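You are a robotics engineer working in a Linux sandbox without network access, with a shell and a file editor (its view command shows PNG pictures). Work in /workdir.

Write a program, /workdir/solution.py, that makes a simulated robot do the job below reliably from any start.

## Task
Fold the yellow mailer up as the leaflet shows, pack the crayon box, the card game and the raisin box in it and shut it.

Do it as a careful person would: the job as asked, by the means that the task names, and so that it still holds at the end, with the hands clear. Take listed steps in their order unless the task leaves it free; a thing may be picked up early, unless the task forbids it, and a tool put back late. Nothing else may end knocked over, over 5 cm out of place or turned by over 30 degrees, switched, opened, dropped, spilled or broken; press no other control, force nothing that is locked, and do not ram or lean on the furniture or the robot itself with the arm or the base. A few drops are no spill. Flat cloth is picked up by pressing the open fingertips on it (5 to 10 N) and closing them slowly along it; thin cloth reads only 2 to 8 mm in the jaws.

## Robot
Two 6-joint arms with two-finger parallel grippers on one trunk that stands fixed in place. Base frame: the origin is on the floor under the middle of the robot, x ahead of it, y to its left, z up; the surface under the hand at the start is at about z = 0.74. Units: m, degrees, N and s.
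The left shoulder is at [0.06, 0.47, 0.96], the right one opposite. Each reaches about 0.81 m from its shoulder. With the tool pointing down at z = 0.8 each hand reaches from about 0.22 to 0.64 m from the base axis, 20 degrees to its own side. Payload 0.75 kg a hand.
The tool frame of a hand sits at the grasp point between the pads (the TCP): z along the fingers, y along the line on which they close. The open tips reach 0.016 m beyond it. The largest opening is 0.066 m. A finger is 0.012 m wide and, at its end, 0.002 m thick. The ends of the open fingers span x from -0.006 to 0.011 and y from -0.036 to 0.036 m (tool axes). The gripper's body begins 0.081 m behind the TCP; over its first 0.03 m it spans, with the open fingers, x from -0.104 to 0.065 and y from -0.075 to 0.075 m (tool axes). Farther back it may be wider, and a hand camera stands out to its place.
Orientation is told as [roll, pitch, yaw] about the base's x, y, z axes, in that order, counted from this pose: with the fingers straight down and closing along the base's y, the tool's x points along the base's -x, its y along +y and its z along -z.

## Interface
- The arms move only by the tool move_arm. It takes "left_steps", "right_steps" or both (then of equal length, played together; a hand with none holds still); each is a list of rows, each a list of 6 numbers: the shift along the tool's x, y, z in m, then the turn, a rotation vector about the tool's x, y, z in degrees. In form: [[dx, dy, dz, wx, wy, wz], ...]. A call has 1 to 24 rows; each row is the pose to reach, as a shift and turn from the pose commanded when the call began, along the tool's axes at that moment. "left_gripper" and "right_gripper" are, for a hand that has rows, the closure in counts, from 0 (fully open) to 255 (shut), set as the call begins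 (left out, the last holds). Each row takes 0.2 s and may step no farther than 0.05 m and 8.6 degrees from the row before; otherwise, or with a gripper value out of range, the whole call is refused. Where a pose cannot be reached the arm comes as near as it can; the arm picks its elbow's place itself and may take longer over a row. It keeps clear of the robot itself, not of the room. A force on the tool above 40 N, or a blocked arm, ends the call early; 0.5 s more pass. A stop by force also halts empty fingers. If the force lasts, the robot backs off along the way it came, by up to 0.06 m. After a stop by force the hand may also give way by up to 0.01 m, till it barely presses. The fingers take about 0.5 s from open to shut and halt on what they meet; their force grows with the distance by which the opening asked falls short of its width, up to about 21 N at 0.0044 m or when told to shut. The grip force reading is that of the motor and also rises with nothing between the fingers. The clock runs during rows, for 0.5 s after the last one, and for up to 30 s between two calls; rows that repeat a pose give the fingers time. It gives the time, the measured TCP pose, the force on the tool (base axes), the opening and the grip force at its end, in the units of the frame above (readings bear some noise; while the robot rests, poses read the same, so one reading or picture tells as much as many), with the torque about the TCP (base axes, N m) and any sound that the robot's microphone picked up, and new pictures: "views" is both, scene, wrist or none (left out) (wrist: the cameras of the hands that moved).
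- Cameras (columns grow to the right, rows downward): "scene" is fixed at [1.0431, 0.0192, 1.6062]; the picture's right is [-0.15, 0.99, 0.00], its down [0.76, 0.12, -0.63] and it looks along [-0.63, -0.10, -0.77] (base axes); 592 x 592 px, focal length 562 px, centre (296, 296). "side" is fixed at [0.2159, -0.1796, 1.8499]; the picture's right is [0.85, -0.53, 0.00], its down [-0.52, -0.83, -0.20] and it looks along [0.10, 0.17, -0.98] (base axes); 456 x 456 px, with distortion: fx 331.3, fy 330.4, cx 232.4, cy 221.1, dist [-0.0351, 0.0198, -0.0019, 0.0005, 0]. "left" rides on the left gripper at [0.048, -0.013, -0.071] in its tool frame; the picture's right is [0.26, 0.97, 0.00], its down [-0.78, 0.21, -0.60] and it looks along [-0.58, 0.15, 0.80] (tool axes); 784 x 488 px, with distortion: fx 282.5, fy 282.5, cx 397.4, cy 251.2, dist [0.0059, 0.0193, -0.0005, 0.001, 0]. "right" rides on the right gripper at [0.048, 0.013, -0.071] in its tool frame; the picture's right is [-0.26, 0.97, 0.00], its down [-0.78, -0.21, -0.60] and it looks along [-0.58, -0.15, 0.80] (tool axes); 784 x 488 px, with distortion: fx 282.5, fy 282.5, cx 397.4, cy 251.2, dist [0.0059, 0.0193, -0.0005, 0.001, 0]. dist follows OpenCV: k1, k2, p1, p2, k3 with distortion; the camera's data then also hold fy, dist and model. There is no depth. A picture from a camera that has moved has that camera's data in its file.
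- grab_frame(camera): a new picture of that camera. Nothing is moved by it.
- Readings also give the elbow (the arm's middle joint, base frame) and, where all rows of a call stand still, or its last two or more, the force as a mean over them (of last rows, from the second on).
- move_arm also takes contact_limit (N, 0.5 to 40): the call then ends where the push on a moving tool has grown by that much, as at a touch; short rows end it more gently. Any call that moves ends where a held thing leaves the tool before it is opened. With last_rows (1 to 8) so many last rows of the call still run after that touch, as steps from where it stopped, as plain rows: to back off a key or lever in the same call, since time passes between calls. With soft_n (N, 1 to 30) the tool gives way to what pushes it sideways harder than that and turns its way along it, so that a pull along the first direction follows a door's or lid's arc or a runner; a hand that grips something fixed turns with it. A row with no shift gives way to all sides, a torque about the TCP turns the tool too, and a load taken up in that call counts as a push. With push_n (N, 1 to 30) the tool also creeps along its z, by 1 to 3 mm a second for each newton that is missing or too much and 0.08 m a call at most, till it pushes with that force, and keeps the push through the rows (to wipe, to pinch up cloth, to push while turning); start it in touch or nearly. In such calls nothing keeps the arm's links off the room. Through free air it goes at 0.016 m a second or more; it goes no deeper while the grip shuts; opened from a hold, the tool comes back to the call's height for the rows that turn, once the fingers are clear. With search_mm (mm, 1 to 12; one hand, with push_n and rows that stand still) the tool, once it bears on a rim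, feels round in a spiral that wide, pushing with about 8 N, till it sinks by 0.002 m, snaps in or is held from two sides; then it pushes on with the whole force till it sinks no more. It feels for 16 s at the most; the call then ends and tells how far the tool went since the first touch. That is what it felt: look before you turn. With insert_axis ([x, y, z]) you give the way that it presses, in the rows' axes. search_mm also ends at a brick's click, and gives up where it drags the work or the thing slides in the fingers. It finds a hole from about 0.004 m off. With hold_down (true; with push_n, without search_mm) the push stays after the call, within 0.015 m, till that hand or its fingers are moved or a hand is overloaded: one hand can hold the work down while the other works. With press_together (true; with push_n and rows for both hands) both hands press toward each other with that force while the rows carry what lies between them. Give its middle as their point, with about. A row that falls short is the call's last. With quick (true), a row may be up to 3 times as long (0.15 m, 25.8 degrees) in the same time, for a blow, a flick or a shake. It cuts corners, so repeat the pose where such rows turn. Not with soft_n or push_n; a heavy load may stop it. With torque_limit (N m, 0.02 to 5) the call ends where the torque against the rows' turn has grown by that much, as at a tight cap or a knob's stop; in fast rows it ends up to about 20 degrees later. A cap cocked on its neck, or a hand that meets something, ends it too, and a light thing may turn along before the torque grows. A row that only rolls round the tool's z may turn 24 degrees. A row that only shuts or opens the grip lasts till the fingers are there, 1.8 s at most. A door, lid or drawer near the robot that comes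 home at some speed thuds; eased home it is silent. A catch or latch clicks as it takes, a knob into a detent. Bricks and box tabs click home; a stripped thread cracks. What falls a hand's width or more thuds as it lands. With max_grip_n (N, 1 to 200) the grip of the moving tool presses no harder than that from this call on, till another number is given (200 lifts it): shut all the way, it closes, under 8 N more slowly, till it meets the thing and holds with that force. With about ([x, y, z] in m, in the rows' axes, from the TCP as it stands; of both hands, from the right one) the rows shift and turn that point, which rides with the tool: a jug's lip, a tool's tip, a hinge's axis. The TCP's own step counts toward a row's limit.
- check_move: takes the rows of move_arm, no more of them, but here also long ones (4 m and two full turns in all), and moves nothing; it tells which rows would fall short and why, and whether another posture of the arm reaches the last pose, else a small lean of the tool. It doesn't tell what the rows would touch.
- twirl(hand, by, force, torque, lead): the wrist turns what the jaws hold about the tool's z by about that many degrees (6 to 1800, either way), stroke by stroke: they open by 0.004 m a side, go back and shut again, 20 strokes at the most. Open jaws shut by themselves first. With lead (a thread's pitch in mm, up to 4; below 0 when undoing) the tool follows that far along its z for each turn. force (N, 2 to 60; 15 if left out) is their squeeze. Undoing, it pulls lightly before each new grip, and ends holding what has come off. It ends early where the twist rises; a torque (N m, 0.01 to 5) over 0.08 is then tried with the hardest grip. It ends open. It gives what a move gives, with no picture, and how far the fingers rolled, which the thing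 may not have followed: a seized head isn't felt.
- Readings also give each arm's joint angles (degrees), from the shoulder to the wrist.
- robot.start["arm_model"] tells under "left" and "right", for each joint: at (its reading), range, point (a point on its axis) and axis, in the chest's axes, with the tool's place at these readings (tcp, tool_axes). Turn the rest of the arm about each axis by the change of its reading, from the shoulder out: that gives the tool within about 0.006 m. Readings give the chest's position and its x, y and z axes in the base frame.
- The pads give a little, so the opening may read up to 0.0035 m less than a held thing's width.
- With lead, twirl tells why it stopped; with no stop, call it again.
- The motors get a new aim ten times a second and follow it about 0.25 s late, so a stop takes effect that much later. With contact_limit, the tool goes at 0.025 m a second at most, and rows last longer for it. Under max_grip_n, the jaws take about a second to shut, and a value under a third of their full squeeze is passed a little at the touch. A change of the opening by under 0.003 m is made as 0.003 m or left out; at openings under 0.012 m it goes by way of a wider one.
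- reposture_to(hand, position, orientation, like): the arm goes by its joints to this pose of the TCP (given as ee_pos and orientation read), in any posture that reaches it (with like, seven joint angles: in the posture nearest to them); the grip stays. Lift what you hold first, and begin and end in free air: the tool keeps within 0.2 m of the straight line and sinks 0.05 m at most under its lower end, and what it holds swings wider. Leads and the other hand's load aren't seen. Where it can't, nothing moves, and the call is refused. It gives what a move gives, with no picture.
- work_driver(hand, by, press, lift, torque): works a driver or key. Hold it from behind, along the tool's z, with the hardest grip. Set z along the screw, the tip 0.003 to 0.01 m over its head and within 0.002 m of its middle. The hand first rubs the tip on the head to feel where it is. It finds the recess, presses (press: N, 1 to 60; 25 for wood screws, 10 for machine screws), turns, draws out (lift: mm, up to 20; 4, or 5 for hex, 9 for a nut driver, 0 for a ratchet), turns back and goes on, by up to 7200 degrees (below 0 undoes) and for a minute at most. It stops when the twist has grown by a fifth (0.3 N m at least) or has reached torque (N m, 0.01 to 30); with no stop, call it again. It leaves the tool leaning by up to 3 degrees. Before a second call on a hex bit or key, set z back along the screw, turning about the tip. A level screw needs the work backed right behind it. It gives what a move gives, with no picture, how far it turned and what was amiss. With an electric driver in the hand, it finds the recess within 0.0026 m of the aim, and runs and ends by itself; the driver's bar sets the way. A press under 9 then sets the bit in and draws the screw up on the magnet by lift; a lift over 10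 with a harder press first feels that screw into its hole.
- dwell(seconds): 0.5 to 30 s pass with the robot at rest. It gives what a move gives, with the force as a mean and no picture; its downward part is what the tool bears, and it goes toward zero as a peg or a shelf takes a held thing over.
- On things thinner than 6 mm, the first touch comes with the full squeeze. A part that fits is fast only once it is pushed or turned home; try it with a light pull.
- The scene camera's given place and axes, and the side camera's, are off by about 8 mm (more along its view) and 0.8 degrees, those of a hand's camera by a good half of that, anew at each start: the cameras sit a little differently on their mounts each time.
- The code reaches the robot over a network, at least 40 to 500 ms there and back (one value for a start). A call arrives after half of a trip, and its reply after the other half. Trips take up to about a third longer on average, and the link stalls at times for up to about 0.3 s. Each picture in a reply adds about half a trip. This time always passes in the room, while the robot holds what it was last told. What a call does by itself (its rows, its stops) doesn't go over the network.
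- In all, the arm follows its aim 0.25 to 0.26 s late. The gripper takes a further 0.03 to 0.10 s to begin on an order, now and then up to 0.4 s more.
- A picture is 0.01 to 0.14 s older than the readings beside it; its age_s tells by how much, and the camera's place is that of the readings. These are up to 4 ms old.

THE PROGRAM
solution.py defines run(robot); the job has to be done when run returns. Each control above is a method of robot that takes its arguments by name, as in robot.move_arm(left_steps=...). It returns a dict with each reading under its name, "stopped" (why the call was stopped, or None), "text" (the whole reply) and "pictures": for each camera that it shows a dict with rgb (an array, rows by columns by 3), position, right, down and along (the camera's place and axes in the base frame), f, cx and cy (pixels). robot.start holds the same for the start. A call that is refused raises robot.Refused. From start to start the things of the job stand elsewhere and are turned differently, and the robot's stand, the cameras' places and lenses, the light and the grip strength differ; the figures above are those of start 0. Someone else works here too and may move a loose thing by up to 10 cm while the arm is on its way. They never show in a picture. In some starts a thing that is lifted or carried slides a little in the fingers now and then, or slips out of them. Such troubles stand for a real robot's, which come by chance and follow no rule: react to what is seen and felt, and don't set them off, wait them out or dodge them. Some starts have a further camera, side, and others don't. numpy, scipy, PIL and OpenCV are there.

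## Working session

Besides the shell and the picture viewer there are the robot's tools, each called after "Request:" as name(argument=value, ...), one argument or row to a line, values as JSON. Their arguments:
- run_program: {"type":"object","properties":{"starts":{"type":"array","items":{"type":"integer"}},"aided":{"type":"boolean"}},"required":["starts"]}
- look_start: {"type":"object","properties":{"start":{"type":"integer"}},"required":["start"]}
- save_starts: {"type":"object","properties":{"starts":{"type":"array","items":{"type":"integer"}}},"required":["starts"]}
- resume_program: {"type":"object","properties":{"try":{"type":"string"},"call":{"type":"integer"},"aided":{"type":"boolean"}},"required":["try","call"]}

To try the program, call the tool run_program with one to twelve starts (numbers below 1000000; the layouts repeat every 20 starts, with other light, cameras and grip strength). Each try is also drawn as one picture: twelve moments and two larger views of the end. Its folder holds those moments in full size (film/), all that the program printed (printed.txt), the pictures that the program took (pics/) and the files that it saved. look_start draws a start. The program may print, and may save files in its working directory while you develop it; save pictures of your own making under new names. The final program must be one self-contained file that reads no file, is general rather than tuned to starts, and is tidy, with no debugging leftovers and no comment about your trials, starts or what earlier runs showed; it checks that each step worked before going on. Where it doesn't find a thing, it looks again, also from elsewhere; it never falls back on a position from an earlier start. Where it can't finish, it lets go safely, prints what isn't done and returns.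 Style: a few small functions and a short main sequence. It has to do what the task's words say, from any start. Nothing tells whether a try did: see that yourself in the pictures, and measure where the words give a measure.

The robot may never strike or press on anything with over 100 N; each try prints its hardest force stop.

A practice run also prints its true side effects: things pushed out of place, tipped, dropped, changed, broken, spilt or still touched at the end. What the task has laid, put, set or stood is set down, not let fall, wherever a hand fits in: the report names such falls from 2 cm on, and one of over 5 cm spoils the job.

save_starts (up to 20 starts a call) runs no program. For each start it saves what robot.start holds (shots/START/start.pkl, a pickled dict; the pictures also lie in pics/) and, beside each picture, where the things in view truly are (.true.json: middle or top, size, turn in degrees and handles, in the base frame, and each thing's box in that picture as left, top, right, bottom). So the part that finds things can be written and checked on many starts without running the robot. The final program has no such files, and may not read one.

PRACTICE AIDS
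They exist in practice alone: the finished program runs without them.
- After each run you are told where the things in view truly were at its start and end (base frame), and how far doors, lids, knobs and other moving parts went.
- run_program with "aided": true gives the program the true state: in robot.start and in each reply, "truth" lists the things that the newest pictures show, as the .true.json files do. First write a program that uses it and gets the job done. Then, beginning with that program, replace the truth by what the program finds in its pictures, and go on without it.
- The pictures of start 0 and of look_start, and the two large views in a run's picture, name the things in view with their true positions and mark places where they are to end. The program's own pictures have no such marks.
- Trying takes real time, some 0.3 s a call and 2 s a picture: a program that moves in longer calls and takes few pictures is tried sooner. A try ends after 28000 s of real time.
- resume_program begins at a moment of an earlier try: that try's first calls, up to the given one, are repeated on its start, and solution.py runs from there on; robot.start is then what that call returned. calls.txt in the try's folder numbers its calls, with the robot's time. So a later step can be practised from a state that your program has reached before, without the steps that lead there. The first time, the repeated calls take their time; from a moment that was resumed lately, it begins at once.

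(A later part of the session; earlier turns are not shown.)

Request:
run_program(
  starts=[0,20,5,9,13,16,17,12],
  aided=true,
)

```text
start 0: the program ran to its end; ended at 752 s after 314 calls; force stops 0; side effects: none; picture: runs/075_start0/film.png
truly, at the start (base frame, m): yellow mailer middle [0.373, -0.103, 0.741], turned -65.0 degrees; crayon box middle [0.285, 0.28, 0.748], turned 108.0 degrees; yellow mailer inside top [0.377, -0.101, 0.743], turned -65.0 degrees; card game middle [0.255, -0.371, 0.749], turned 83.0 degrees; raisin box middle [0.454, -0.432, 0.749], turned 100.0 degrees; yellow mailer left outer wall middle [0.318, 0.016, 0.741], turned to -0.0 degrees (shut 90.0, open 0.0); yellow mailer left back ear middle [0.402, 0.043, 0.741], turned to 0.0 degrees (shut 90.0, open 0.0); yellow mailer left wall top middle [0.303, 0.048, 0.741], turned to 0.0 degrees (shut 90.0, open 0.0); yellow mailer left inner wall middle [0.288, 0.08, 0.741], turned to 0.0 degrees (shut 90.0, open 0.0); yellow mailer left front ear middle [0.243, -0.031, 0.741], turned to -0.0 degrees (shut 90.0, open 0.0); yellow mailer back wall middle [0.454, -0.065, 0.741], turned to -0.0 degrees (shut 90.0, open 0.0); yellow mailer left lid wing middle [0.486, 0.073, 0.741], turned to 0.0 degrees (shut 90.0, open 0.0); yellow mailer front wall middle [0.293, -0.14, 0.741], turned to 0.0 degrees (shut 90.0, open 0.0); yellow mailer lid middle [0.533, -0.028, 0.741], turned to -0.0 degrees (shut 90.0, open 0.0); yellow mailer right back ear middle [0.504, -0.174, 0.741], turned to 0.0 degrees (shut 90.0, open 0.0); yellow mailer right outer wall middle [0.429, -0.221, 0.741], turned to -0.0 degrees (shut 90.0, open 0.0)
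truly, at the end (base frame, m): yellow mailer middle [0.383, 0.028, 0.741], turned -89.0 degrees; crayon box middle [0.294, 0.331, 0.748], turned 91.0 degrees; yellow mailer inside top [0.387, 0.028, 0.743], turned -89.0 degrees; card game middle [0.255, -0.371, 0.749], turned 83.0 degrees; raisin box middle [0.454, -0.432, 0.749], turned 100.0 degrees; yellow mailer left front ear middle [0.294, 0.147, 0.745], turned to 0.3 degrees (shut 90.0, open 0.0); yellow mailer left inner wall middle [0.38, 0.23, 0.742], turned to 0.0 degrees (shut 90.0, open 0.0); yellow mailer left wall top middle [0.381, 0.195, 0.742], turned to -0.0 degrees (shut 90.0, open 0.0); yellow mailer right front ear middle [0.298, -0.087, 0.76], turned to 38.0 degrees (shut 90.0, open 0.0); yellow mailer right inner wall middle [0.385, -0.174, 0.742], turned to -0.0 degrees (shut 90.0, open 0.0); yellow mailer left outer wall middle [0.381, 0.159, 0.742], turned to 0.0 degrees (shut 90.0, open 0.0); yellow mailer right wall top middle [0.384, -0.139, 0.742], turned to -0.0 degrees (shut 90.0, open 0.0); yellow mailer left back ear middle [0.449, 0.125, 0.78], turned to 87.9 degrees (shut 90.0, open 0.0); yellow mailer right outer wall middle [0.384, -0.103, 0.742], turned to 0.0 degrees (shut 90.0, open 0.0); yellow mailer left lid wing middle [0.527, 0.141, 0.82], turned to 0.0 degrees (shut 90.0, open 0.0); yellow mailer right back ear middle [0.451, -0.067, 0.78], turned to 87.7 degrees (shut 90.0, open 0.0)
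truly, parts that move: yellow mailer left outer wall turns from 90 (shut) to 0 (open) degrees: -0 at the start, -0 to 2.8 on the way, 0 at the end; yellow mailer left back ear turns from 90 (shut) to 0 (open) degrees: 0 at the start, 0 to 163.2 on the way, 87.9 at the end; yellow mailer left wall top turns from 90 (shut) to 0 (open) degrees: 0 at the start, 0 to 0 on the way, -0 at the end; yellow mailer left inner wall turns from 90 (shut) to 0 (open) degrees: 0 at the start, 0 to 0 on the way, 0 at the end; yellow mailer left front ear turns from 90 (shut) to 0 (open) degrees: -0 at the start, -0 to 0.3 on the way, 0.3 at the end; yellow mailer back wall turns from 90 (shut) to 0 (open) degrees: -0 at the start, -0 to 74.5 on the way, 34.6 at the end; yellow mailer left lid wing turns from 90 (shut) to 0 (open) degrees: 0 at the start, 0 to 0.1 on the way, 0 at the end; yellow mailer front wall turns from 90 (shut) to 0 (open) degrees: 0 at the start, 0 to 20.9 on the way, 5.7 at the end
Stopped, since folding the front did not work. Not done: folding the tray, packing the cartons, shutting the mailer

start 20: the program ran to its end; ended at 1099 s after 429 calls; force stops 0; side effects: none; picture: runs/075_start20/film.png
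truly, at the start (base frame, m): yellow mailer middle [0.373, -0.103, 0.741], turned -65.0 degrees; crayon box middle [0.285, 0.28, 0.748], turned 108.0 degrees; yellow mailer inside top [0.377, -0.101, 0.743], turned -65.0 degrees; card game middle [0.255, -0.371, 0.749], turned 83.0 degrees; raisin box middle [0.454, -0.432, 0.749], turned 100.0 degrees; yellow mailer left outer wall middle [0.318, 0.016, 0.741], turned to -0.0 degrees (shut 90.0, open 0.0); yellow mailer left front ear middle [0.243, -0.031, 0.741], turned to -0.0 degrees (shut 90.0, open 0.0); yellow mailer left wall top middle [0.303, 0.048, 0.741], turned to 0.0 degrees (shut 90.0, open 0.0); yellow mailer left inner wall middle [0.288, 0.08, 0.741], turned to 0.0 degrees (shut 90.0, open 0.0); yellow mailer left back ear middle [0.402, 0.043, 0.741], turned to 0.0 degrees (shut 90.0, open 0.0); yellow mailer front wall middle [0.293, -0.14, 0.741], turned to 0.0 degrees (shut 90.0, open 0.0); yellow mailer back wall middle [0.454, -0.065, 0.741], turned to -0.0 degrees (shut 90.0, open 0.0); yellow mailer left lid wing middle [0.486, 0.073, 0.741], turned to 0.0 degrees (shut 90.0, open 0.0); yellow mailer right front ear middle [0.345, -0.249, 0.741], turned to -0.0 degrees (shut 90.0, open 0.0); yellow mailer lid middle [0.533, -0.028, 0.741], turned to -0.0 degrees (shut 90.0, open 0.0); yellow mailer right outer wall middle [0.429, -0.221, 0.741], turned to -0.0 degrees (shut 90.0, open 0.0)
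truly, at the end (base frame, m): yellow mailer middle [0.405, -0.002, 0.741], turned -83.0 degrees; crayon box middle [0.295, 0.329, 0.748], turned 91.0 degrees; yellow mailer inside top [0.409, -0.002, 0.743], turned -83.0 degrees; card game middle [0.255, -0.371, 0.749], turned 83.0 degrees; raisin box middle [0.454, -0.432, 0.749], turned 100.0 degrees; yellow mailer left inner wall middle [0.382, 0.197, 0.75], turned to 5.5 degrees (shut 90.0, open 0.0); yellow mailer left front ear middle [0.361, 0.089, 0.774], turned to 87.7 degrees (shut 90.0, open 0.0); yellow mailer right front ear middle [0.384, -0.101, 0.774], turned to 88.4 degrees (shut 90.0, open 0.0); yellow mailer right inner wall middle [0.429, -0.201, 0.759], turned to 4.8 degrees (shut 90.0, open 0.0); yellow mailer left wall top middle [0.386, 0.163, 0.742], turned to 8.2 degrees (shut 90.0, open 0.0); yellow mailer right wall top middle [0.425, -0.168, 0.747], turned to 13.2 degrees (shut 90.0, open 0.0); yellow mailer left outer wall middle [0.39, 0.128, 0.742], turned to 0.0 degrees (shut 90.0, open 0.0); yellow mailer right outer wall middle [0.421, -0.132, 0.744], turned to 3.6 degrees (shut 90.0, open 0.0); yellow mailer left back ear middle [0.458, 0.1, 0.781], turned to 88.0 degrees (shut 90.0, open 0.0); yellow mailer front wall middle [0.347, -0.009, 0.774], turned to 86.2 degrees (shut 90.0, open 0.0); yellow mailer right back ear middle [0.48, -0.09, 0.781], turned to 88.1 degrees (shut 90.0, open 0.0)
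truly, parts that move: yellow mailer left outer wall turns from 90 (shut) to 0 (open) degrees: -0 at the start, -0 to 2.5 on the way, 0 at the end; yellow mailer left front ear turns from 90 (shut) to 0 (open) degrees: -0 at the start, -21.1 to 154.1 on the way, 87.7 at the end; yellow mailer left wall top turns from 90 (shut) to 0 (open) degrees: 0 at the start, -0.1 to 12.9 on the way, 8.2 at the end; yellow mailer left inner wall turns from 90 (shut) to 0 (open) degrees: 0 at the start, -0.7 to 12.2 on the way, 5.5 at the end; yellow mailer left back ear turns from 90 (shut) to 0 (open) degrees: 0 at the start, 0 to 165.7 on the way, 88 at the end; yellow mailer front wall turns from 90 (shut) to 0 (open) degrees: 0 at the start, 0 to 144 on the way, 86.2 at the end; yellow mailer back wall turns from 90 (shut) to 0 (open) degrees: -0 at the start, -0.1 to 85.7 on the way, 40.5 at the end; yellow mailer left lid wing turns from 90 (shut) to 0 (open) degrees: 0 at the start, 0 to 0.2 on the way, 0.2 at the end
locking the right wall: the right hand cannot reach its place
locking the right wall: the right hand cannot reach its place
locking the right wall: the right hand cannot reach its place
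Stopped, since locking the right wall did not work. Not done: folding the tray, packing the cartons, shutting the mailer

start 5: the program ran to its end; ended at 951 s after 346 calls; force stops 0; side effects: none; picture: runs/075_start5/film.png
truly, at the start (base frame, m): yellow mailer middle [0.306, 0.016, 0.741], turned -91.0 degrees; crayon box middle [0.295, 0.349, 0.748], turned 131.0 degrees; yellow mailer inside top [0.31, 0.016, 0.743], turned -91.0 degrees; card game middle [0.327, -0.329, 0.749], turned 75.0 degrees; raisin box middle [0.545, -0.326, 0.749], turned -33.0 degrees; yellow mailer right inner wall middle [0.301, -0.186, 0.741], turned to 0.0 degrees (shut 90.0, open 0.0); yellow mailer right back ear middle [0.391, -0.106, 0.741], turned to 0.0 degrees (shut 90.0, open 0.0); yellow mailer right lid wing middle [0.48, -0.099, 0.741], turned to 0.0 degrees (shut 90.0, open 0.0); yellow mailer left outer wall middle [0.308, 0.147, 0.741], turned to -0.0 degrees (shut 90.0, open 0.0); yellow mailer left front ear middle [0.22, 0.137, 0.741], turned to -0.0 degrees (shut 90.0, open 0.0); yellow mailer right wall top middle [0.302, -0.151, 0.741], turned to 0.0 degrees (shut 90.0, open 0.0); yellow mailer left wall top middle [0.309, 0.183, 0.741], turned to 0.0 degrees (shut 90.0, open 0.0); yellow mailer front wall middle [0.217, 0.017, 0.741], turned to 0.0 degrees (shut 90.0, open 0.0); yellow mailer left inner wall middle [0.31, 0.218, 0.741], turned to 0.0 degrees (shut 90.0, open 0.0); yellow mailer right outer wall middle [0.303, -0.115, 0.741], turned to -0.0 degrees (shut 90.0, open 0.0); yellow mailer left back ear middle [0.396, 0.134, 0.741], turned to 0.0 degrees (shut 90.0, open 0.0)
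truly, at the end (base frame, m): yellow mailer middle [0.434, 0.042, 0.742], turned -56.0 degrees; crayon box middle [0.295, 0.349, 0.748], turned 131.0 degrees; yellow mailer inside top [0.437, 0.044, 0.743], turned -56.0 degrees; card game middle [0.327, -0.329, 0.749], turned 75.0 degrees; raisin box middle [0.545, -0.326, 0.749], turned -33.0 degrees; yellow mailer left inner wall middle [0.32, 0.209, 0.742], turned to -0.0 degrees (shut 90.0, open 0.0); yellow mailer left wall top middle [0.34, 0.18, 0.742], turned to 0.1 degrees (shut 90.0, open 0.0); yellow mailer left front ear middle [0.308, 0.093, 0.772], turned to -43.4 degrees (shut 90.0, open 0.0); yellow mailer left lid wing middle [0.492, 0.217, 0.821], turned to 0.0 degrees (shut 90.0, open 0.0); yellow mailer left back ear middle [0.432, 0.157, 0.781], turned to 87.3 degrees (shut 90.0, open 0.0); yellow mailer left outer wall middle [0.36, 0.15, 0.742], turned to 0.0 degrees (shut 90.0, open 0.0); yellow mailer front wall middle [0.386, 0.01, 0.774], turned to 87.5 degrees (shut 90.0, open 0.0); yellow mailer right front ear middle [0.461, -0.055, 0.774], turned to 89.1 degrees (shut 90.0, open 0.0); yellow mailer lid middle [0.555, 0.125, 0.821], turned to -0.3 degrees (shut 90.0, open 0.0); yellow mailer back wall middle [0.501, 0.088, 0.763], turned to 41.4 degrees (shut 90.0, open 0.0); yellow mailer tuck flap middle [0.607, 0.161, 0.876], turned to -0.0 degrees (shut 90.0, open 0.0)
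truly, parts that move: yellow mailer right inner wall turns from 90 (shut) to 0 (open) degrees: 0 at the start, 0 to 0.2 on the way, 0.2 at the end; yellow mailer right back ear turns from 90 (shut) to 0 (open) degrees: 0 at the start, 0 to 162.7 on the way, 87.3 at the end; yellow mailer right lid wing turns from 90 (shut) to 0 (open) degrees: 0 at the start, 0 to 0 on the way, 0 at the end; yellow mailer left outer wall turns from 90 (shut) to 0 (open) degrees: -0 at the start, -0 to 1.6 on the way, 0 at the end; yellow mailer left front ear turns from 90 (shut) to 0 (open) degrees: -0 at the start, -75.9 to -0 on the way, -43.4 at the end; yellow mailer right wall top turns from 90 (shut) to 0 (open) degrees: 0 at the start, 0 to 4.9 on the way, 0.3 at the end; yellow mailer left wall top turns from 90 (shut) to 0 (open) degrees: 0 at the start, 0 to 0.1 on the way, 0.1 at the end; yellow mailer front wall turns from 90 (shut) to 0 (open) degrees: 0 at the start, 0 to 160.3 on the way, 87.5 at the end
starting the right wall: the right hand cannot reach its place
starting the right wall: the right hand cannot reach its place
starting the right wall: the right hand cannot reach its place
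Stopped, since starting the right wall did not work. Not done: folding the tray, packing the cartons, shutting the mailer

start 9: the program ran to its end; ended at 394 s after 178 calls; force stops 0; side effects: none; picture: runs/075_start9/film.png
truly, at the start (base frame, m): yellow mailer middle [0.267, 0.078, 0.741], turned -91.0 degrees; crayon box middle [0.246, 0.414, 0.748], turned -144.0 degrees; yellow mailer inside top [0.271, 0.078, 0.743], turned -91.0 degrees; card game middle [0.313, -0.228, 0.749], turned -21.0 degrees; raisin box middle [0.448, -0.166, 0.749], turned 113.0 degrees; yellow mailer right inner wall middle [0.264, -0.124, 0.741], turned to 0.0 degrees (shut 90.0, open 0.0); yellow mailer right wall top middle [0.265, -0.089, 0.741], turned to 0.0 degrees (shut 90.0, open 0.0); yellow mailer right back ear middle [0.353, -0.043, 0.741], turned to 0.0 degrees (shut 90.0, open 0.0); yellow mailer right outer wall middle [0.265, -0.053, 0.741], turned to -0.0 degrees (shut 90.0, open 0.0); yellow mailer right lid wing middle [0.442, -0.035, 0.741], turned to 0.0 degrees (shut 90.0, open 0.0); yellow mailer right front ear middle [0.178, -0.041, 0.741], turned to -0.0 degrees (shut 90.0, open 0.0); yellow mailer left back ear middle [0.356, 0.197, 0.741], turned to 0.0 degrees (shut 90.0, open 0.0); yellow mailer left outer wall middle [0.269, 0.209, 0.741], turned to -0.0 degrees (shut 90.0, open 0.0); yellow mailer left lid wing middle [0.445, 0.187, 0.741], turned to 0.0 degrees (shut 90.0, open 0.0); yellow mailer left wall top middle [0.269, 0.245, 0.741], turned to 0.0 degrees (shut 90.0, open 0.0); yellow mailer back wall middle [0.356, 0.077, 0.741], turned to -0.0 degrees (shut 90.0, open 0.0)
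truly, at the end (base frame, m): yellow mailer middle [0.298, -0.016, 0.742], turned -96.0 degrees; crayon box middle [0.246, 0.414, 0.748], turned -144.0 degrees; yellow mailer inside top [0.302, -0.016, 0.743], turned -96.0 degrees; card game middle [0.324, -0.331, 0.749], turned 0.0 degrees; raisin box middle [0.448, -0.331, 0.749], turned 90.0 degrees; yellow mailer right inner wall middle [0.276, -0.217, 0.742], turned to 0.0 degrees (shut 90.0, open 0.0); yellow mailer right wall top middle [0.28, -0.182, 0.742], turned to 0.0 degrees (shut 90.0, open 0.0); yellow mailer left inner wall middle [0.319, 0.185, 0.742], turned to -0.0 degrees (shut 90.0, open 0.0); yellow mailer right outer wall middle [0.284, -0.146, 0.742], turned to 0.0 degrees (shut 90.0, open 0.0); yellow mailer left wall top middle [0.316, 0.15, 0.742], turned to 0.0 degrees (shut 90.0, open 0.0); yellow mailer left outer wall middle [0.312, 0.114, 0.742], turned to -0.0 degrees (shut 90.0, open 0.0); yellow mailer right back ear middle [0.372, -0.145, 0.742], turned to 0.0 degrees (shut 90.0, open 0.0); yellow mailer left front ear middle [0.223, 0.113, 0.742], turned to 0.0 degrees (shut 90.0, open 0.0); yellow mailer right front ear middle [0.198, -0.126, 0.742], turned to 0.0 degrees (shut 90.0, open 0.0); yellow mailer left back ear middle [0.398, 0.094, 0.742], turned to 1.8 degrees (shut 90.0, open 0.0); yellow mailer right lid wing middle [0.461, -0.145, 0.742], turned to 0.0 degrees (shut 90.0, open 0.0)
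truly, parts that move: yellow mailer right inner wall turns from 90 (shut) to 0 (open) degrees: 0 at the start, 0 to 0 on the way, 0 at the end; yellow mailer right wall top turns from 90 (shut) to 0 (open) degrees: 0 at the start, 0 to 0.1 on the way, 0 at the end; yellow mailer right back ear turns from 90 (shut) to 0 (open) degrees: 0 at the start, 0 to 0 on the way, 0 at the end; yellow mailer right outer wall turns from 90 (shut) to 0 (open) degrees: -0 at the start, -0 to -0 on the way, 0 at the end; yellow mailer right lid wing turns from 90 (shut) to 0 (open) degrees: 0 at the start, 0 to 0 on the way, 0 at the end; yellow mailer right front ear turns from 90 (shut) to 0 (open) degrees: -0 at the start, -0 to -0 on the way, 0 at the end; yellow mailer left back ear turns from 90 (shut) to 0 (open) degrees: 0 at the start, 0 to 15.7 on the way, 1.8 at the end; yellow mailer left outer wall turns from 90 (shut) to 0 (open) degrees: -0 at the start, -0 to 0.1 on the way, -0 at the end
Stopped, since folding the left back_ear did not work. Not done: folding the tray, packing the cartons, shutting the mailer

start 13: the program ran to its end; ended at 62 s after 22 calls; force stops 0; side effects: none; picture: runs/075_start13/film.png
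truly, at the start (base frame, m): yellow mailer middle [0.367, 0.006, 0.741], turned 37.0 degrees; crayon box middle [0.382, 0.331, 0.748], turned -28.0 degrees; yellow mailer inside top [0.365, 0.009, 0.743], turned 37.0 degrees; card game middle [0.444, -0.31, 0.749], turned 25.0 degrees; raisin box middle [0.457, -0.162, 0.749], turned -160.0 degrees; yellow mailer left front ear middle [0.324, -0.137, 0.741], turned to -0.0 degrees (shut 90.0, open 0.0); yellow mailer lid middle [0.261, 0.147, 0.741], turned to -0.0 degrees (shut 90.0, open 0.0); yellow mailer back wall middle [0.314, 0.077, 0.741], turned to -0.0 degrees (shut 90.0, open 0.0); yellow mailer right lid wing middle [0.35, 0.213, 0.741], turned to 0.0 degrees (shut 90.0, open 0.0); yellow mailer right back ear middle [0.411, 0.148, 0.741], turned to 0.0 degrees (shut 90.0, open 0.0); yellow mailer left outer wall middle [0.263, -0.073, 0.741], turned to -0.0 degrees (shut 90.0, open 0.0); yellow mailer left wall top middle [0.234, -0.095, 0.741], turned to 0.0 degrees (shut 90.0, open 0.0); yellow mailer front wall middle [0.421, -0.065, 0.741], turned to 0.0 degrees (shut 90.0, open 0.0); yellow mailer left inner wall middle [0.206, -0.116, 0.741], turned to 0.0 degrees (shut 90.0, open 0.0); yellow mailer tuck flap middle [0.211, 0.213, 0.741], turned to -0.0 degrees (shut 90.0, open 0.0); yellow mailer right outer wall middle [0.472, 0.084, 0.741], turned to -0.0 degrees (shut 90.0, open 0.0)
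truly, at the end (base frame, m): yellow mailer middle [0.311, 0.0, 0.742], turned 37.0 degrees; crayon box middle [0.382, 0.331, 0.748], turned -28.0 degrees; yellow mailer inside top [0.308, 0.003, 0.743], turned 37.0 degrees; card game middle [0.444, -0.31, 0.749], turned 25.0 degrees; raisin box middle [0.457, -0.162, 0.749], turned -160.0 degrees; yellow mailer tuck flap middle [0.155, 0.208, 0.742], turned to -0.0 degrees (shut 90.0, open 0.0); yellow mailer right lid wing middle [0.294, 0.208, 0.742], turned to 0.0 degrees (shut 90.0, open 0.0); yellow mailer left inner wall middle [0.149, -0.121, 0.742], turned to 0.0 degrees (shut 90.0, open 0.0); yellow mailer lid middle [0.205, 0.141, 0.742], turned to 0.0 degrees (shut 90.0, open 0.0); yellow mailer left front ear middle [0.267, -0.142, 0.742], turned to 0.0 degrees (shut 90.0, open 0.0); yellow mailer left wall top middle [0.177, -0.1, 0.742], turned to 0.0 degrees (shut 90.0, open 0.0); yellow mailer left outer wall middle [0.206, -0.079, 0.742], turned to 0.0 degrees (shut 90.0, open 0.0); yellow mailer left lid wing middle [0.116, 0.075, 0.742], turned to 0.0 degrees (shut 90.0, open 0.0); yellow mailer right back ear middle [0.354, 0.142, 0.742], turned to 0.0 degrees (shut 90.0, open 0.0); yellow mailer back wall middle [0.257, 0.071, 0.742], turned to -0.0 degrees (shut 90.0, open 0.0); yellow mailer left back ear middle [0.162, -0.002, 0.742], turned to 0.0 degrees (shut 90.0, open 0.0)
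truly, parts that move: yellow mailer left front ear turns from 90 (shut) to 0 (open) degrees: -0 at the start, -0 to -0 on the way, 0 at the end; yellow mailer lid turns from 90 (shut) to 0 (open) degrees: -0 at the start, -0 to -0 on the way, 0 at the end; yellow mailer back wall turns from 90 (shut) to 0 (open) degrees: -0 at the start, -0 to -0 on the way, -0 at the end; yellow mailer right lid wing turns from 90 (shut) to 0 (open) degrees: 0 at the start, 0 to 0 on the way, 0 at the end; yellow mailer right back ear turns from 90 (shut) to 0 (open) degrees: 0 at the start, 0 to 0 on the way, 0 at the end; yellow mailer left outer wall turns from 90 (shut) to 0 (open) degrees: -0 at the start, -0 to -0 on the way, 0 at the end; yellow mailer left wall top turns from 90 (shut) to 0 (open) degrees: 0 at the start, 0 to 0 on the way, 0 at the end; yellow mailer front wall turns from 90 (shut) to 0 (open) degrees: 0 at the start, 0 to 0 on the way, 0 at the end
Stopped, since reposture_to was refused: it found no way there; nothing moved. Not done: laying the blank out, folding the tray, packing the cartons, shutting the mailer

start 16: the program ran to its end; ended at 1259 s after 482 calls; force stops 2, the hardest at 51 N; side effects: none; picture: runs/075_start16/film.png
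truly, at the start (base frame, m): yellow mailer middle [0.35, 0.145, 0.741], turned 146.0 degrees; crayon box middle [0.357, 0.363, 0.748], turned -25.0 degrees; yellow mailer inside top [0.348, 0.142, 0.743], turned 146.0 degrees; card game middle [0.551, -0.341, 0.749], turned -67.0 degrees; raisin box middle [0.368, -0.368, 0.749], turned 21.0 degrees; yellow mailer front wall middle [0.4, 0.219, 0.741], turned to 0.0 degrees (shut 90.0, open 0.0); yellow mailer left lid wing middle [0.344, -0.064, 0.741], turned to 0.0 degrees (shut 90.0, open 0.0); yellow mailer right front ear middle [0.299, 0.284, 0.741], turned to -0.0 degrees (shut 90.0, open 0.0); yellow mailer right outer wall middle [0.241, 0.218, 0.741], turned to -0.0 degrees (shut 90.0, open 0.0); yellow mailer left front ear middle [0.499, 0.151, 0.741], turned to -0.0 degrees (shut 90.0, open 0.0); yellow mailer back wall middle [0.301, 0.071, 0.741], turned to -0.0 degrees (shut 90.0, open 0.0); yellow mailer tuck flap middle [0.206, -0.072, 0.741], turned to -0.0 degrees (shut 90.0, open 0.0); yellow mailer left outer wall middle [0.459, 0.072, 0.741], turned to -0.0 degrees (shut 90.0, open 0.0); yellow mailer right wall top middle [0.211, 0.238, 0.741], turned to -0.0 degrees (shut 90.0, open 0.0); yellow mailer lid middle [0.252, -0.002, 0.741], turned to -0.0 degrees (shut 90.0, open 0.0); yellow mailer right back ear middle [0.202, 0.139, 0.741], turned to 0.0 degrees (shut 90.0, open 0.0)
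truly, at the end (base frame, m): yellow mailer middle [0.362, 0.003, 0.741], turned -92.0 degrees; crayon box middle [0.357, 0.363, 0.748], turned -25.0 degrees; yellow mailer inside top [0.366, 0.003, 0.743], turned -92.0 degrees; card game middle [0.551, -0.341, 0.749], turned -67.0 degrees; raisin box middle [0.368, -0.368, 0.749], turned 21.0 degrees; yellow mailer right inner wall middle [0.358, -0.121, 0.832], turned to 17.0 degrees (shut 90.0, open 0.0); yellow mailer right wall top middle [0.358, -0.132, 0.798], turned to 38.4 degrees (shut 90.0, open 0.0); yellow mailer left inner wall middle [0.369, 0.202, 0.756], turned to 16.0 degrees (shut 90.0, open 0.0); yellow mailer left front ear middle [0.327, 0.098, 0.777], turned to 92.2 degrees (shut 90.0, open 0.0); yellow mailer right front ear middle [0.32, -0.09, 0.777], turned to 91.6 degrees (shut 90.0, open 0.0); yellow mailer right outer wall middle [0.358, -0.114, 0.768], turned to 55.1 degrees (shut 90.0, open 0.0); yellow mailer left wall top middle [0.368, 0.17, 0.743], turned to 6.8 degrees (shut 90.0, open 0.0); yellow mailer left outer wall middle [0.367, 0.134, 0.742], turned to 0.6 degrees (shut 90.0, open 0.0); yellow mailer right back ear middle [0.42, -0.091, 0.781], turned to 96.8 degrees (shut 90.0, open 0.0); yellow mailer left back ear middle [0.426, 0.095, 0.781], turned to 91.2 degrees (shut 90.0, open 0.0); yellow mailer right lid wing middle [0.5, -0.113, 0.826], turned to 0.1 degrees (shut 90.0, open 0.0)
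truly, parts that move: yellow mailer front wall turns from 90 (shut) to 0 (open) degrees: 0 at the start, 0 to 158.3 on the way, 77 at the end; yellow mailer left lid wing turns from 90 (shut) to 0 (open) degrees: 0 at the start, 0 to 0.2 on the way, 0.2 at the end; yellow mailer right front ear turns from 90 (shut) to 0 (open) degrees: -0 at the start, -69.5 to 152.9 on the way, 91.6 at the end; yellow mailer right outer wall turns from 90 (shut) to 0 (open) degrees: -0 at the start, -5.8 to 102.2 on the way, 55.1 at the end; yellow mailer left front ear turns from 90 (shut) to 0 (open) degrees: -0 at the start, -69.5 to 154.3 on the way, 92.2 at the end; yellow mailer back wall turns from 90 (shut) to 0 (open) degrees: -0 at the start, -0.1 to 89.5 on the way, 45.1 at the end; yellow mailer tuck flap turns from 90 (shut) to 0 (open) degrees: -0 at the start, -0 to -0 on the way, 0 at the end; yellow mailer left outer wall turns from 90 (shut) to 0 (open) degrees: -0 at the start, -0 to 2.2 on the way, 0.6 at the end
locking the right wall: the right hand cannot reach its place
locking the right wall: stopped in row 5 (left hand): the force on the tool passed its limit at 51 N (the readings are from after the stop); the commanded pose is now the measured one
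locking the right wall: stopped in row 7 (right hand): the force on the tool passed its limit at 40 N (the readings are from after the stop); the commanded pose is now the measured one
Stopped, since locking the right wall did not work. Not done: folding the tray, packing the cartons, shutting the mailer

start 17: the program ran to its end; ended at 713 s after 296 calls; force stops 0; side effects: none; picture: runs/075_start17/film.png
truly, at the start (base frame, m): yellow mailer middle [0.31, 0.07, 0.741], turned -109.0 degrees; crayon box middle [0.268, 0.429, 0.748], turned 149.0 degrees; yellow mailer inside top [0.314, 0.069, 0.743], turned -109.0 degrees; card game middle [0.309, -0.238, 0.749], turned 167.0 degrees; raisin box middle [0.447, -0.254, 0.749], turned -57.0 degrees; yellow mailer left outer wall middle [0.352, 0.194, 0.741], turned to -0.0 degrees (shut 90.0, open 0.0); yellow mailer left front ear middle [0.266, 0.212, 0.741], turned to -0.0 degrees (shut 90.0, open 0.0); yellow mailer left wall top middle [0.364, 0.228, 0.741], turned to 0.0 degrees (shut 90.0, open 0.0); yellow mailer front wall middle [0.226, 0.098, 0.741], turned to 0.0 degrees (shut 90.0, open 0.0); yellow mailer left back ear middle [0.432, 0.156, 0.741], turned to 0.0 degrees (shut 90.0, open 0.0); yellow mailer back wall middle [0.395, 0.041, 0.741], turned to -0.0 degrees (shut 90.0, open 0.0); yellow mailer left inner wall middle [0.375, 0.262, 0.741], turned to 0.0 degrees (shut 90.0, open 0.0); yellow mailer right back ear middle [0.355, -0.072, 0.741], turned to 0.0 degrees (shut 90.0, open 0.0); yellow mailer right inner wall middle [0.246, -0.121, 0.741], turned to 0.0 degrees (shut 90.0, open 0.0); yellow mailer right wall top middle [0.257, -0.088, 0.741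], turned to 0.0 degrees (shut 90.0, open 0.0); yellow mailer right outer wall middle [0.268, -0.054, 0.741], turned to -0.0 degrees (shut 90.0, open 0.0)
truly, at the end (base frame, m): yellow mailer middle [0.396, 0.02, 0.741], turned -90.0 degrees; crayon box middle [0.268, 0.429, 0.748], turned 149.0 degrees; yellow mailer inside top [0.4, 0.02, 0.743], turned -90.0 degrees; card game middle [0.298, -0.327, 0.749], turned 180.0 degrees; raisin box middle [0.448, -0.324, 0.749], turned -45.0 degrees; yellow mailer left front ear middle [0.309, 0.14, 0.745], turned to 0.3 degrees (shut 90.0, open 0.0); yellow mailer right front ear middle [0.311, -0.094, 0.761], turned to 40.9 degrees (shut 90.0, open 0.0); yellow mailer left inner wall middle [0.396, 0.222, 0.742], turned to -0.1 degrees (shut 90.0, open 0.0); yellow mailer right inner wall middle [0.396, -0.183, 0.742], turned to 0.2 degrees (shut 90.0, open 0.0); yellow mailer left wall top middle [0.396, 0.186, 0.742], turned to -0.0 degrees (shut 90.0, open 0.0); yellow mailer right wall top middle [0.396, -0.147, 0.742], turned to 0.3 degrees (shut 90.0, open 0.0); yellow mailer left outer wall middle [0.396, 0.151, 0.742], turned to 0.1 degrees (shut 90.0, open 0.0); yellow mailer right outer wall middle [0.396, -0.111, 0.742], turned to 0.0 degrees (shut 90.0, open 0.0); yellow mailer left back ear middle [0.463, 0.115, 0.78], turned to 87.9 degrees (shut 90.0, open 0.0); yellow mailer right back ear middle [0.463, -0.076, 0.78], turned to 88.0 degrees (shut 90.0, open 0.0); yellow mailer left lid wing middle [0.539, 0.131, 0.824], turned to 0.7 degrees (shut 90.0, open 0.0)
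truly, parts that move: yellow mailer left outer wall turns from 90 (shut) to 0 (open) degrees: -0 at the start, -0 to 2.8 on the way, 0.1 at the end; yellow mailer left front ear turns from 90 (shut) to 0 (open) degrees: -0 at the start, -0 to 0.3 on the way, 0.3 at the end; yellow mailer left wall top turns from 90 (shut) to 0 (open) degrees: 0 at the start, -0.1 to 0 on the way, -0 at the end; yellow mailer front wall turns from 90 (shut) to 0 (open) degrees: 0 at the start, 0 to 19.6 on the way, 5.9 at the end; yellow mailer left back ear turns from 90 (shut) to 0 (open) degrees: 0 at the start, 0 to 167.7 on the way, 87.9 at the end; yellow mailer back wall turns from 90 (shut) to 0 (open) degrees: -0 at the start, -0.2 to 78 on the way, 36.9 at the end; yellow mailer left inner wall turns from 90 (shut) to 0 (open) degrees: 0 at the start, -0.1 to 0 on the way, -0.1 at the end; yellow mailer right back ear turns from 90 (shut) to 0 (open) degrees: 0 at the start, 0 to 168.2 on the way, 88 at the end
Stopped, since folding the front did not work. Not done: folding the tray, packing the cartons, shutting the mailer

start 12: the program ran to its end; ended at 98 s after 37 calls; force stops 0; side effects: none; picture: runs/075_start12/film.png
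truly, at the start (base frame, m): yellow mailer middle [0.403, 0.085, 0.741], turned -35.0 degrees; crayon box middle [0.273, 0.314, 0.748], turned 160.0 degrees; yellow mailer inside top [0.406, 0.088, 0.743], turned -35.0 degrees; card game middle [0.404, -0.192, 0.749], turned 153.0 degrees; raisin box middle [0.292, -0.419, 0.749], turned -159.0 degrees; yellow mailer left front ear middle [0.255, 0.083, 0.741], turned to -0.0 degrees (shut 90.0, open 0.0); yellow mailer left outer wall middle [0.297, 0.161, 0.741], turned to -0.0 degrees (shut 90.0, open 0.0); yellow mailer left wall top middle [0.267, 0.181, 0.741], turned to 0.0 degrees (shut 90.0, open 0.0); yellow mailer right front ear middle [0.45, -0.056, 0.741], turned to -0.0 degrees (shut 90.0, open 0.0); yellow mailer front wall middle [0.352, 0.013, 0.741], turned to 0.0 degrees (shut 90.0, open 0.0); yellow mailer left inner wall middle [0.239, 0.202, 0.741], turned to 0.0 degrees (shut 90.0, open 0.0); yellow mailer left back ear middle [0.356, 0.226, 0.741], turned to 0.0 degrees (shut 90.0, open 0.0); yellow mailer back wall middle [0.455, 0.158, 0.741], turned to -0.0 degrees (shut 90.0, open 0.0); yellow mailer right outer wall middle [0.51, 0.009, 0.741], turned to -0.0 degrees (shut 90.0, open 0.0); yellow mailer right wall top middle [0.539, -0.012, 0.741], turned to 0.0 degrees (shut 90.0, open 0.0); yellow mailer right inner wall middle [0.568, -0.032, 0.741], turned to 0.0 degrees (shut 90.0, open 0.0)
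truly, at the end (base frame, m): yellow mailer middle [0.318, 0.006, 0.742], turned -35.0 degrees; crayon box middle [0.273, 0.314, 0.748], turned 160.0 degrees; yellow mailer inside top [0.32, 0.01, 0.743], turned -35.0 degrees; card game middle [0.396, -0.333, 0.749], turned 134.0 degrees; raisin box middle [0.292, -0.419, 0.749], turned -159.0 degrees; yellow mailer left back ear middle [0.269, 0.147, 0.742], turned to 0.1 degrees (shut 90.0, open 0.0); yellow mailer left lid wing middle [0.327, 0.215, 0.742], turned to 0.0 degrees (shut 90.0, open 0.0); yellow mailer left inner wall middle [0.152, 0.122, 0.742], turned to 0.0 degrees (shut 90.0, open 0.0); yellow mailer left wall top middle [0.181, 0.101, 0.742], turned to 0.0 degrees (shut 90.0, open 0.0); yellow mailer left outer wall middle [0.21, 0.081, 0.742], turned to 0.0 degrees (shut 90.0, open 0.0); yellow mailer back wall middle [0.369, 0.08, 0.742], turned to -0.0 degrees (shut 90.0, open 0.0); yellow mailer lid middle [0.419, 0.151, 0.742], turned to 0.0 degrees (shut 90.0, open 0.0); yellow mailer left front ear middle [0.169, 0.003, 0.742], turned to 0.0 degrees (shut 90.0, open 0.0); yellow mailer tuck flap middle [0.466, 0.22, 0.742], turned to 0.0 degrees (shut 90.0, open 0.0); yellow mailer right front ear middle [0.367, -0.134, 0.742], turned to 0.0 degrees (shut 90.0, open 0.0); yellow mailer front wall middle [0.267, -0.067, 0.742], turned to -0.0 degrees (shut 90.0, open 0.0)
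truly, parts that move: yellow mailer left front ear turns from 90 (shut) to 0 (open) degrees: -0 at the start, -0 to -0 on the way, 0 at the end; yellow mailer left outer wall turns from 90 (shut) to 0 (open) degrees: -0 at the start, -0 to -0 on the way, 0 at the end; yellow mailer left wall top turns from 90 (shut) to 0 (open) degrees: 0 at the start, 0 to 0 on the way, 0 at the end; yellow mailer right front ear turns from 90 (shut) to 0 (open) degrees: -0 at the start, -0 to -0 on the way, 0 at the end; yellow mailer front wall turns from 90 (shut) to 0 (open) degrees: 0 at the start, 0 to 0 on the way, -0 at the end; yellow mailer left inner wall turns from 90 (shut) to 0 (open) degrees: 0 at the start, 0 to 0 on the way, 0 at the end; yellow mailer left back ear turns from 90 (shut) to 0 (open) degrees: 0 at the start, 0 to 0.1 on the way, 0.1 at the end; yellow mailer back wall turns from 90 (shut) to 0 (open) degrees: -0 at the start, -0 to -0 on the way, -0 at the end
Stopped, since reposture_to was refused: it found no way there; nothing moved. Not done: laying the blank out, folding the tray, packing the cartons, shutting the mailer
```

```bash
cd /workdir/src; cat > tr <<'E'
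#!/bin/bash
# tr run a b : compact trace
awk -v a=$2 -v b=$3 '$1>=a && $1<=b' /workdir/runs/${1/_/_start}/trace.txt | grep -v -E '^[0-9]+ (approach|withdraw|look):.*\| *$' | sed -E 's/<[a-z_]*:[0-9]*//; s/  +/ /g; s/,t0//; s/ \| *$//' | cut -c1-${4:-170}
E
cat > lg <<'E'
#!/bin/bash
for r in "$@"; do echo "== $r"; awk -v a=${FROM:-0} '$1>=a' /workdir/runs/${r/_/_start}/log.txt | sed -E 's/ \{.*//; s/ t=[0-9]+$//; s/^[0-9]+ +look/ ->/; s/(folding|the) //g; s/@[^ ]+ //' | tr '\n' '~' | sed 's/~ ->/ ->/g' | tr '~' '\n' | cut -c1-200; done
E
chmod +x tr lg; ./lg 075_0 075_20 075_5 075_9 075_16 075_17; ./tr 075_13 14 30 250
```

```text
== 075_0
13 survey  (373,-103,-65) z741.9
13 clearing crayon box away ->  (373,-103,-65)
26 sliding blank ->  (327,-29,-80)
38 sliding blank ->  (311,-5,-86)
49 sliding blank ->  (308,-2,-87)
71 survey  (308,-2,-87) z741.0
71 left back_ear -> LBE=20(20) (308,-5,-88)
91 left back_ear -> LBE=96(94) (307,-6,-88)
111 right back_ear -> RBE=0(0) (306,-3,-86)
131 right back_ear -> RBE=17(17) (306,1,-86)
152 right back_ear -> RBE=97(94) (305,2,-86)
172 raising back -> back=23(13) lid=0(14) RBE=97(89) (345,-4,-89)
193 raising back -> back=46(36) lid=0(15) LBE=96(88) RBE=97(88) (404,0,-90)
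214 right front_ear -> back=46(36) lid=0(15) LBE=96(88) RFE=-0(0) RBE=97(88) (402,2,-90)
234 right front_ear -> back=46(36) lid=0(15) LBE=96(88) RFE=10(10) RBE=97(88) (398,8,-91)
254 front -> front=9(9) back=45(35) lid=0(15) LBE=96(88) RFE=10(35) RBE=97(88) (395,14,-90)
274 front -> front=10(9) back=45(35) lid=0(15) LBE=96(88) RFE=10(36) RBE=97(88) (390,21,-90)
294 front -> front=6(6) back=44(35) lid=0(15) LBE=96(88) RFE=10(38) RBE=97(88) (383,28,-89)
314 FAILURE front did not work
314 end t=751 real=787 cpu=39
== 075_20
13 survey  (373,-103,-65) z741.4
13 clearing crayon box away ->  (373,-103,-65)
26 sliding blank ->  (325,-26,-83)
38 sliding blank ->  (306,-3,-88)
60 survey  (306,-3,-88) z740.6
60 left back_ear -> LBE=-1(0) (305,-8,-89)
80 left back_ear -> LBE=-0(0) (303,-14,-90)
100 left back_ear -> LBE=17(17) (302,-18,-92)
120 left back_ear -> LBE=98(96) (301,-20,-91)
140 right back_ear -> RBE=4(4) (300,-16,-90)
160 right back_ear -> RBE=26(25) (300,-12,-89)
180 right back_ear -> RBE=97(94) (299,-10,-89)
200 raising back -> back=44(43) LBE=98(87) RBE=97(88) (404,-2,-89)
221 right front_ear -> back=43(43) LBE=98(87) RFE=11(11) RBE=97(88) (403,3,-90)
241 front -> front=16(17) back=42(42) LBE=98(87) RBE=97(88) (401,7,-90)
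261 front -> front=89(86) back=41(41) LFE=-9(-9) LBE=98(87) RFE=-7(-2) RBE=97(88) (406,11,-85)
286 right front_ear -> front=89(86) back=41(41) LBE=98(87) RFE=87(88) RBE=97(88) (406,12,-85)
307 starting right wall -> front=89(86) back=41(41) LBE=98(87) RBE=97(88) RT=0(13) RI=26(5) (407,14,-84)
327 left front_ear -> front=88(86) back=41(41) LFE=91(88) LBE=98(87) RBE=97(88) RT=0(13) RI=26(5) (405,11,-84)
348 starting left wall -> front=88(86) back=41(41) LBE=98(87) LI=1(-1) RBE=97(88) RT=0(13) RI=26(5) (404,3,-84)
369 starting left wall -> front=87(86) back=40(41) LBE=98(87) LT=0(8) LI=16(6) RBE=97(88) RT=0(13) RI=26(5) (403,-1,-84)
390 locking right wall
396   MISHAP right hand cannot reach its place ['roll_side', 'stand_back', 'crank_back', '_hmove'] -> front=85(86) back=41(40) LBE=98(88) LT=0(8) LI=16(6) RBE=97(88) RO=8(4) RT=-30(13) RI=44(5) (404,-
403 locking right wall
409   MISHAP right hand cannot reach its place ['roll_side', 'stand_back', 'crank_back', '_hmove'] -> front=85(86) back=41(40) LBE=98(88) LT=0(8) LI=16(6) RBE=97(88) RO=8(4) RT=-26(13) RI=40(5) (405,-
416 locking right wall
422   MISHAP right hand cannot reach its place ['roll_side', 'stand_back', 'crank_back', '_hmove'] -> front=85(86) back=41(40) LBE=98(88) LT=0(8) LI=16(6) RBE=97(88) RO=8(4) RT=-34(13) RI=48(5) (405,-
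429 FAILURE locking right wall did not work
429 end t=1099 real=1130 cpu=52
== 075_5
13 survey  (306,16,-91) z741.1
13 sliding blank ->  (303,3,-91)
35 survey  (303,3,-91) z741.5
35 left back_ear -> LBE=3(4) (303,1,-92)
55 left back_ear -> LBE=25(25) (304,-2,-93)
75 left back_ear -> LBE=97(95) (303,-4,-93)
95 right back_ear -> RBE=3(3) (302,-1,-92)
115 right back_ear -> RBE=24(24) (301,4,-91)
135 right back_ear -> RBE=98(94) (301,6,-91)
155 raising back -> back=45(45) LBE=97(87) RBE=98(87) (405,-1,-90)
176 right front_ear -> back=44(44) LBE=97(87) RFE=12(13) RBE=98(87) (404,5,-91)
196 front -> front=17(18) back=43(43) LBE=97(87) RBE=98(87) (401,12,-91)
216 front -> front=56(54) back=42(42) LFE=1(0) LBE=97(87) RFE=17(19) RBE=98(87) (428,15,-72)
242 front -> front=58(57) back=41(42) LFE=-0(-0) LBE=97(87) RFE=15(17) RBE=98(87) (448,27,-55)
268 front -> front=98(96) back=41(42) LFE=-43(-43) LBE=97(87) RFE=-44(-43) RBE=98(87) (446,31,-55)
294 right front_ear -> front=90(88) back=41(42) LBE=97(87) RFE=91(89) RBE=98(87) (441,34,-55)
316 starting right wall
321   MISHAP right hand cannot reach its place ['start_inner_wall', 'pry', 'approach', 'fly'] -> front=90(88) back=41(42) LBE=97(87) RBE=98(87) RI=0(0) (439,36,-55)
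326 starting right wall
331   MISHAP right hand cannot reach its place ['start_inner_wall', 'pry', 'approach', 'fly'] -> front=90(88) back=41(41) LBE=97(87) RBE=98(87) RI=0(0) (437,39,-56)
336 starting right wall
341   MISHAP right hand cannot reach its place ['start_inner_wall', 'pry', 'approach', 'fly'] -> front=90(88) back=41(41) LBE=97(87) RBE=98(87) RI=0(0) (434,42,-56)
346 FAILURE starting right wall did not work
346 end t=950 real=1000 cpu=43
== 075_9
13 survey  (267,78,-91) z742.8
13 clearing card game away ->  (267,78,-91)
26 clearing raisin box away ->  (267,78,-91)
41 sliding blank ->  (270,59,-88)
52 sliding blank ->  (274,37,-86)
63 sliding blank ->  (280,23,-86)
74 sliding blank ->  (289,9,-87)
85 sliding blank ->  (294,5,-88)
96 sliding blank ->  (297,2,-89)
118 survey  (297,2,-89) z742.4
118 left back_ear -> LBE=0(0) (294,-7,-90)
138 left back_ear -> LBE=-0(0) (293,-11,-91)
158 left back_ear -> LBE=2(2) (298,-16,-96)
178 FAILURE left back_ear did not work
178 end t=393 real=392 cpu=30
== 075_16
13 survey  (350,145,146) z740.4
13 sliding blank ->  (307,13,146)
24 sliding blank
32 STOP withdraw:10<withdraw:3 None ["right hand out of reach, approached as far as arm can: row 21 (row 21: arm would meet robot's body; short by 0.014 m and 0.0 degrees)"] ->  (323,24,-174)
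38 sliding blank ->  (333,21,-138)
51 sliding blank ->  (319,10,-101)
63 sliding blank ->  (307,3,-94)
74 sliding blank ->  (301,0,-91)
96 survey  (301,0,-91) z739.9
96 left back_ear -> LBE=23(23) (301,-1,-92)
116 left back_ear -> LBE=99(96) (300,-2,-92)
136 right back_ear -> RBE=22(22) (300,0,-91)
156 right back_ear -> RBE=100(97) (299,1,-91)
176 raising back -> back=46(46) LBE=99(89) RBE=100(88) (406,1,-91)
197 right front_ear -> back=45(46) LBE=99(89) RFE=18(18) RBE=100(88) (405,3,-91)
217 front -> front=18(19) back=44(44) LBE=99(89) RBE=100(88) (402,8,-90)
237 front -> front=56(53) back=42(42) LFE=-0(0) LBE=99(89) RFE=15(17) RBE=100(88) (426,14,-70)
262 front -> front=97(95) back=42(42) LFE=-38(-39) LBE=99(89) RFE=-40(-39) RBE=100(88) (427,16,-67)
288 right front_ear -> front=91(88) back=42(42) LBE=99(89) RFE=94(88) RBE=100(88) (426,18,-67)
310 starting right wall -> front=91(88) back=42(42) LBE=99(89) RBE=100(88) RT=0(19) RI=32(8) (424,22,-67)
330 left front_ear -> front=89(87) back=42(42) LFE=82(88) LBE=99(89) RBE=100(88) RT=0(19) RI=32(8) (423,17,-67)
349 starting left wall -> front=89(87) back=42(42) LBE=99(89) LI=24(16) RBE=100(88) RT=0(19) RI=32(8) (423,13,-67)
368 locking right wall
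374   MISHAP right hand cannot reach its place ['roll_side', 'stand_back', 'crank_back', '_hmove'] -> front=89(87) back=91(42) LBE=99(88) RBE=100(88) RO=3(0) RT=-28(19) RI=56(8) (423,11,-67)
381 locking right wall -> front=87(87) back=39(42) LBE=99(91) RBE=100(88) RT=-28(19) RI=56(8) (398,4,-91) -> front=85(85) back=45(45) RO=49(52) RT=14(38) RI=43(15) (399,10,-92) -> front=85(85) back=45
429 STOP tip_back:1<trim_back:5 stopped in row 5 (left hand): force on tool passed its limit at 51 N (readings are from after stop); commanded pose is now measured one []
429   MISHAP stopped in row 5 (left hand): force on tool passed its limit at 51 N (readings are from after stop); commanded pose is now measured one ['roll_side', 'trim_back', 'tip_back', '_hmove']
431 STOP withdraw:10<withdraw:3 None ["left hand out of reach, approached as far as arm can: row 10 (row 10: arm would meet robot's body; short by 0.013 m and 0.0 degrees)"]
432 STOP withdraw:10<withdraw:3 None ["left hand out of reach, approached as far as arm can: row 4 (row 4: arm would meet robot's body; short by 0.017 m and 0.0 degrees)"] -> front=80(77) back=42(43) 
437 locking right wall -> front=84(77) back=36(43) LFE=82(92) LBE=99(89) LI=24(16) RBE=100(89) RO=49(40) RT=58(31) RI=95(11) (364,2,-90) -> front=82(77) back=41(43) LFE=82(92) LBE=99(89) LI=24(16) RBE
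472 STOP wrap_side:10<roll_side:15 stopped in row 7 (right hand): force on tool passed its limit at 40 N (readings are from after stop); commanded pose is now measured one []
472   MISHAP stopped in row 7 (right hand): force on tool passed its limit at 40 N (readings are from after stop); commanded pose is now measured one ['roll_side', 'wrap_side', '_hmove', 'move'] -> fr
482 FAILURE locking right wall did not work
482 end t=1258 real=1431 cpu=63
== 075_17
13 survey  (310,70,-109) z740.4
13 clearing card game away ->  (310,70,-109)
26 sliding blank ->  (306,13,-94)
37 sliding blank ->  (302,7,-91)
59 survey  (302,7,-91) z740.0
59 clearing raisin box away ->  (302,7,-91)
72 left back_ear -> LBE=10(10) (304,7,-92)
92 left back_ear -> LBE=100(96) (303,5,-92)
113 right back_ear -> RBE=3(3) (302,8,-91)
133 right back_ear -> RBE=29(27) (301,9,-90)
153 right back_ear -> RBE=100(97) (300,11,-90)
173 raising back -> back=23(12) lid=0(15) LBE=100(90) RBE=100(88) (323,1,-87)
194 raising back -> back=48(38) lid=0(15) LBE=100(88) RBE=100(88) (404,3,-90)
215 right front_ear -> back=48(38) lid=0(15) LBE=100(88) RFE=19(18) RBE=100(88) (405,6,-91)
235 front -> front=7(8) back=47(37) lid=0(15) LBE=100(88) RFE=19(38) RBE=100(88) (403,10,-90)
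256 front -> front=7(8) back=47(37) lid=0(15) LBE=100(88) RFE=19(40) RBE=100(88) (399,14,-90)
276 front -> front=6(6) back=47(37) lid=0(15) LBE=100(88) RFE=19(41) RBE=100(88) (396,20,-90)
296 FAILURE front did not work
296 end t=713 real=750 cpu=40
14 drag:9 l[-2,1,-1]w0.0 r[4,0,2]w0.0
15 drag:9 l[-2,1,-1] r[5,0,1]
16 drag:11 l[-1,-1,3] r[3,1,3] | @369,4,37 
17 drag:12 l[-3,-1,1] r[-2,0,0] | @312,0,37 
18 drag:15 l[-1,-3,2] r[-1,2,3] | @311,0,37 
19 STOP withdraw:10 None ["left hand out of reach, approached as far as the arm can: row 17 (row 17: the arm would meet the robot's body; short by 0.004 m and 0.0 degrees)"]
20 STOP withdraw:10 None ["right hand out of reach, approached as far as the arm can: row 17 (row 17: the arm would meet the robot's body; short by 0.01 m and 0.0 degrees)"]
21 renew_command:4 l[0,2,-1]
21 REFUSED reposture_to was refused: it found no way there; nothing moved
21 FAILURE reposture_to was refused: it found no way there; nothing moved
21 end t=62 real=69 cpu=7
```

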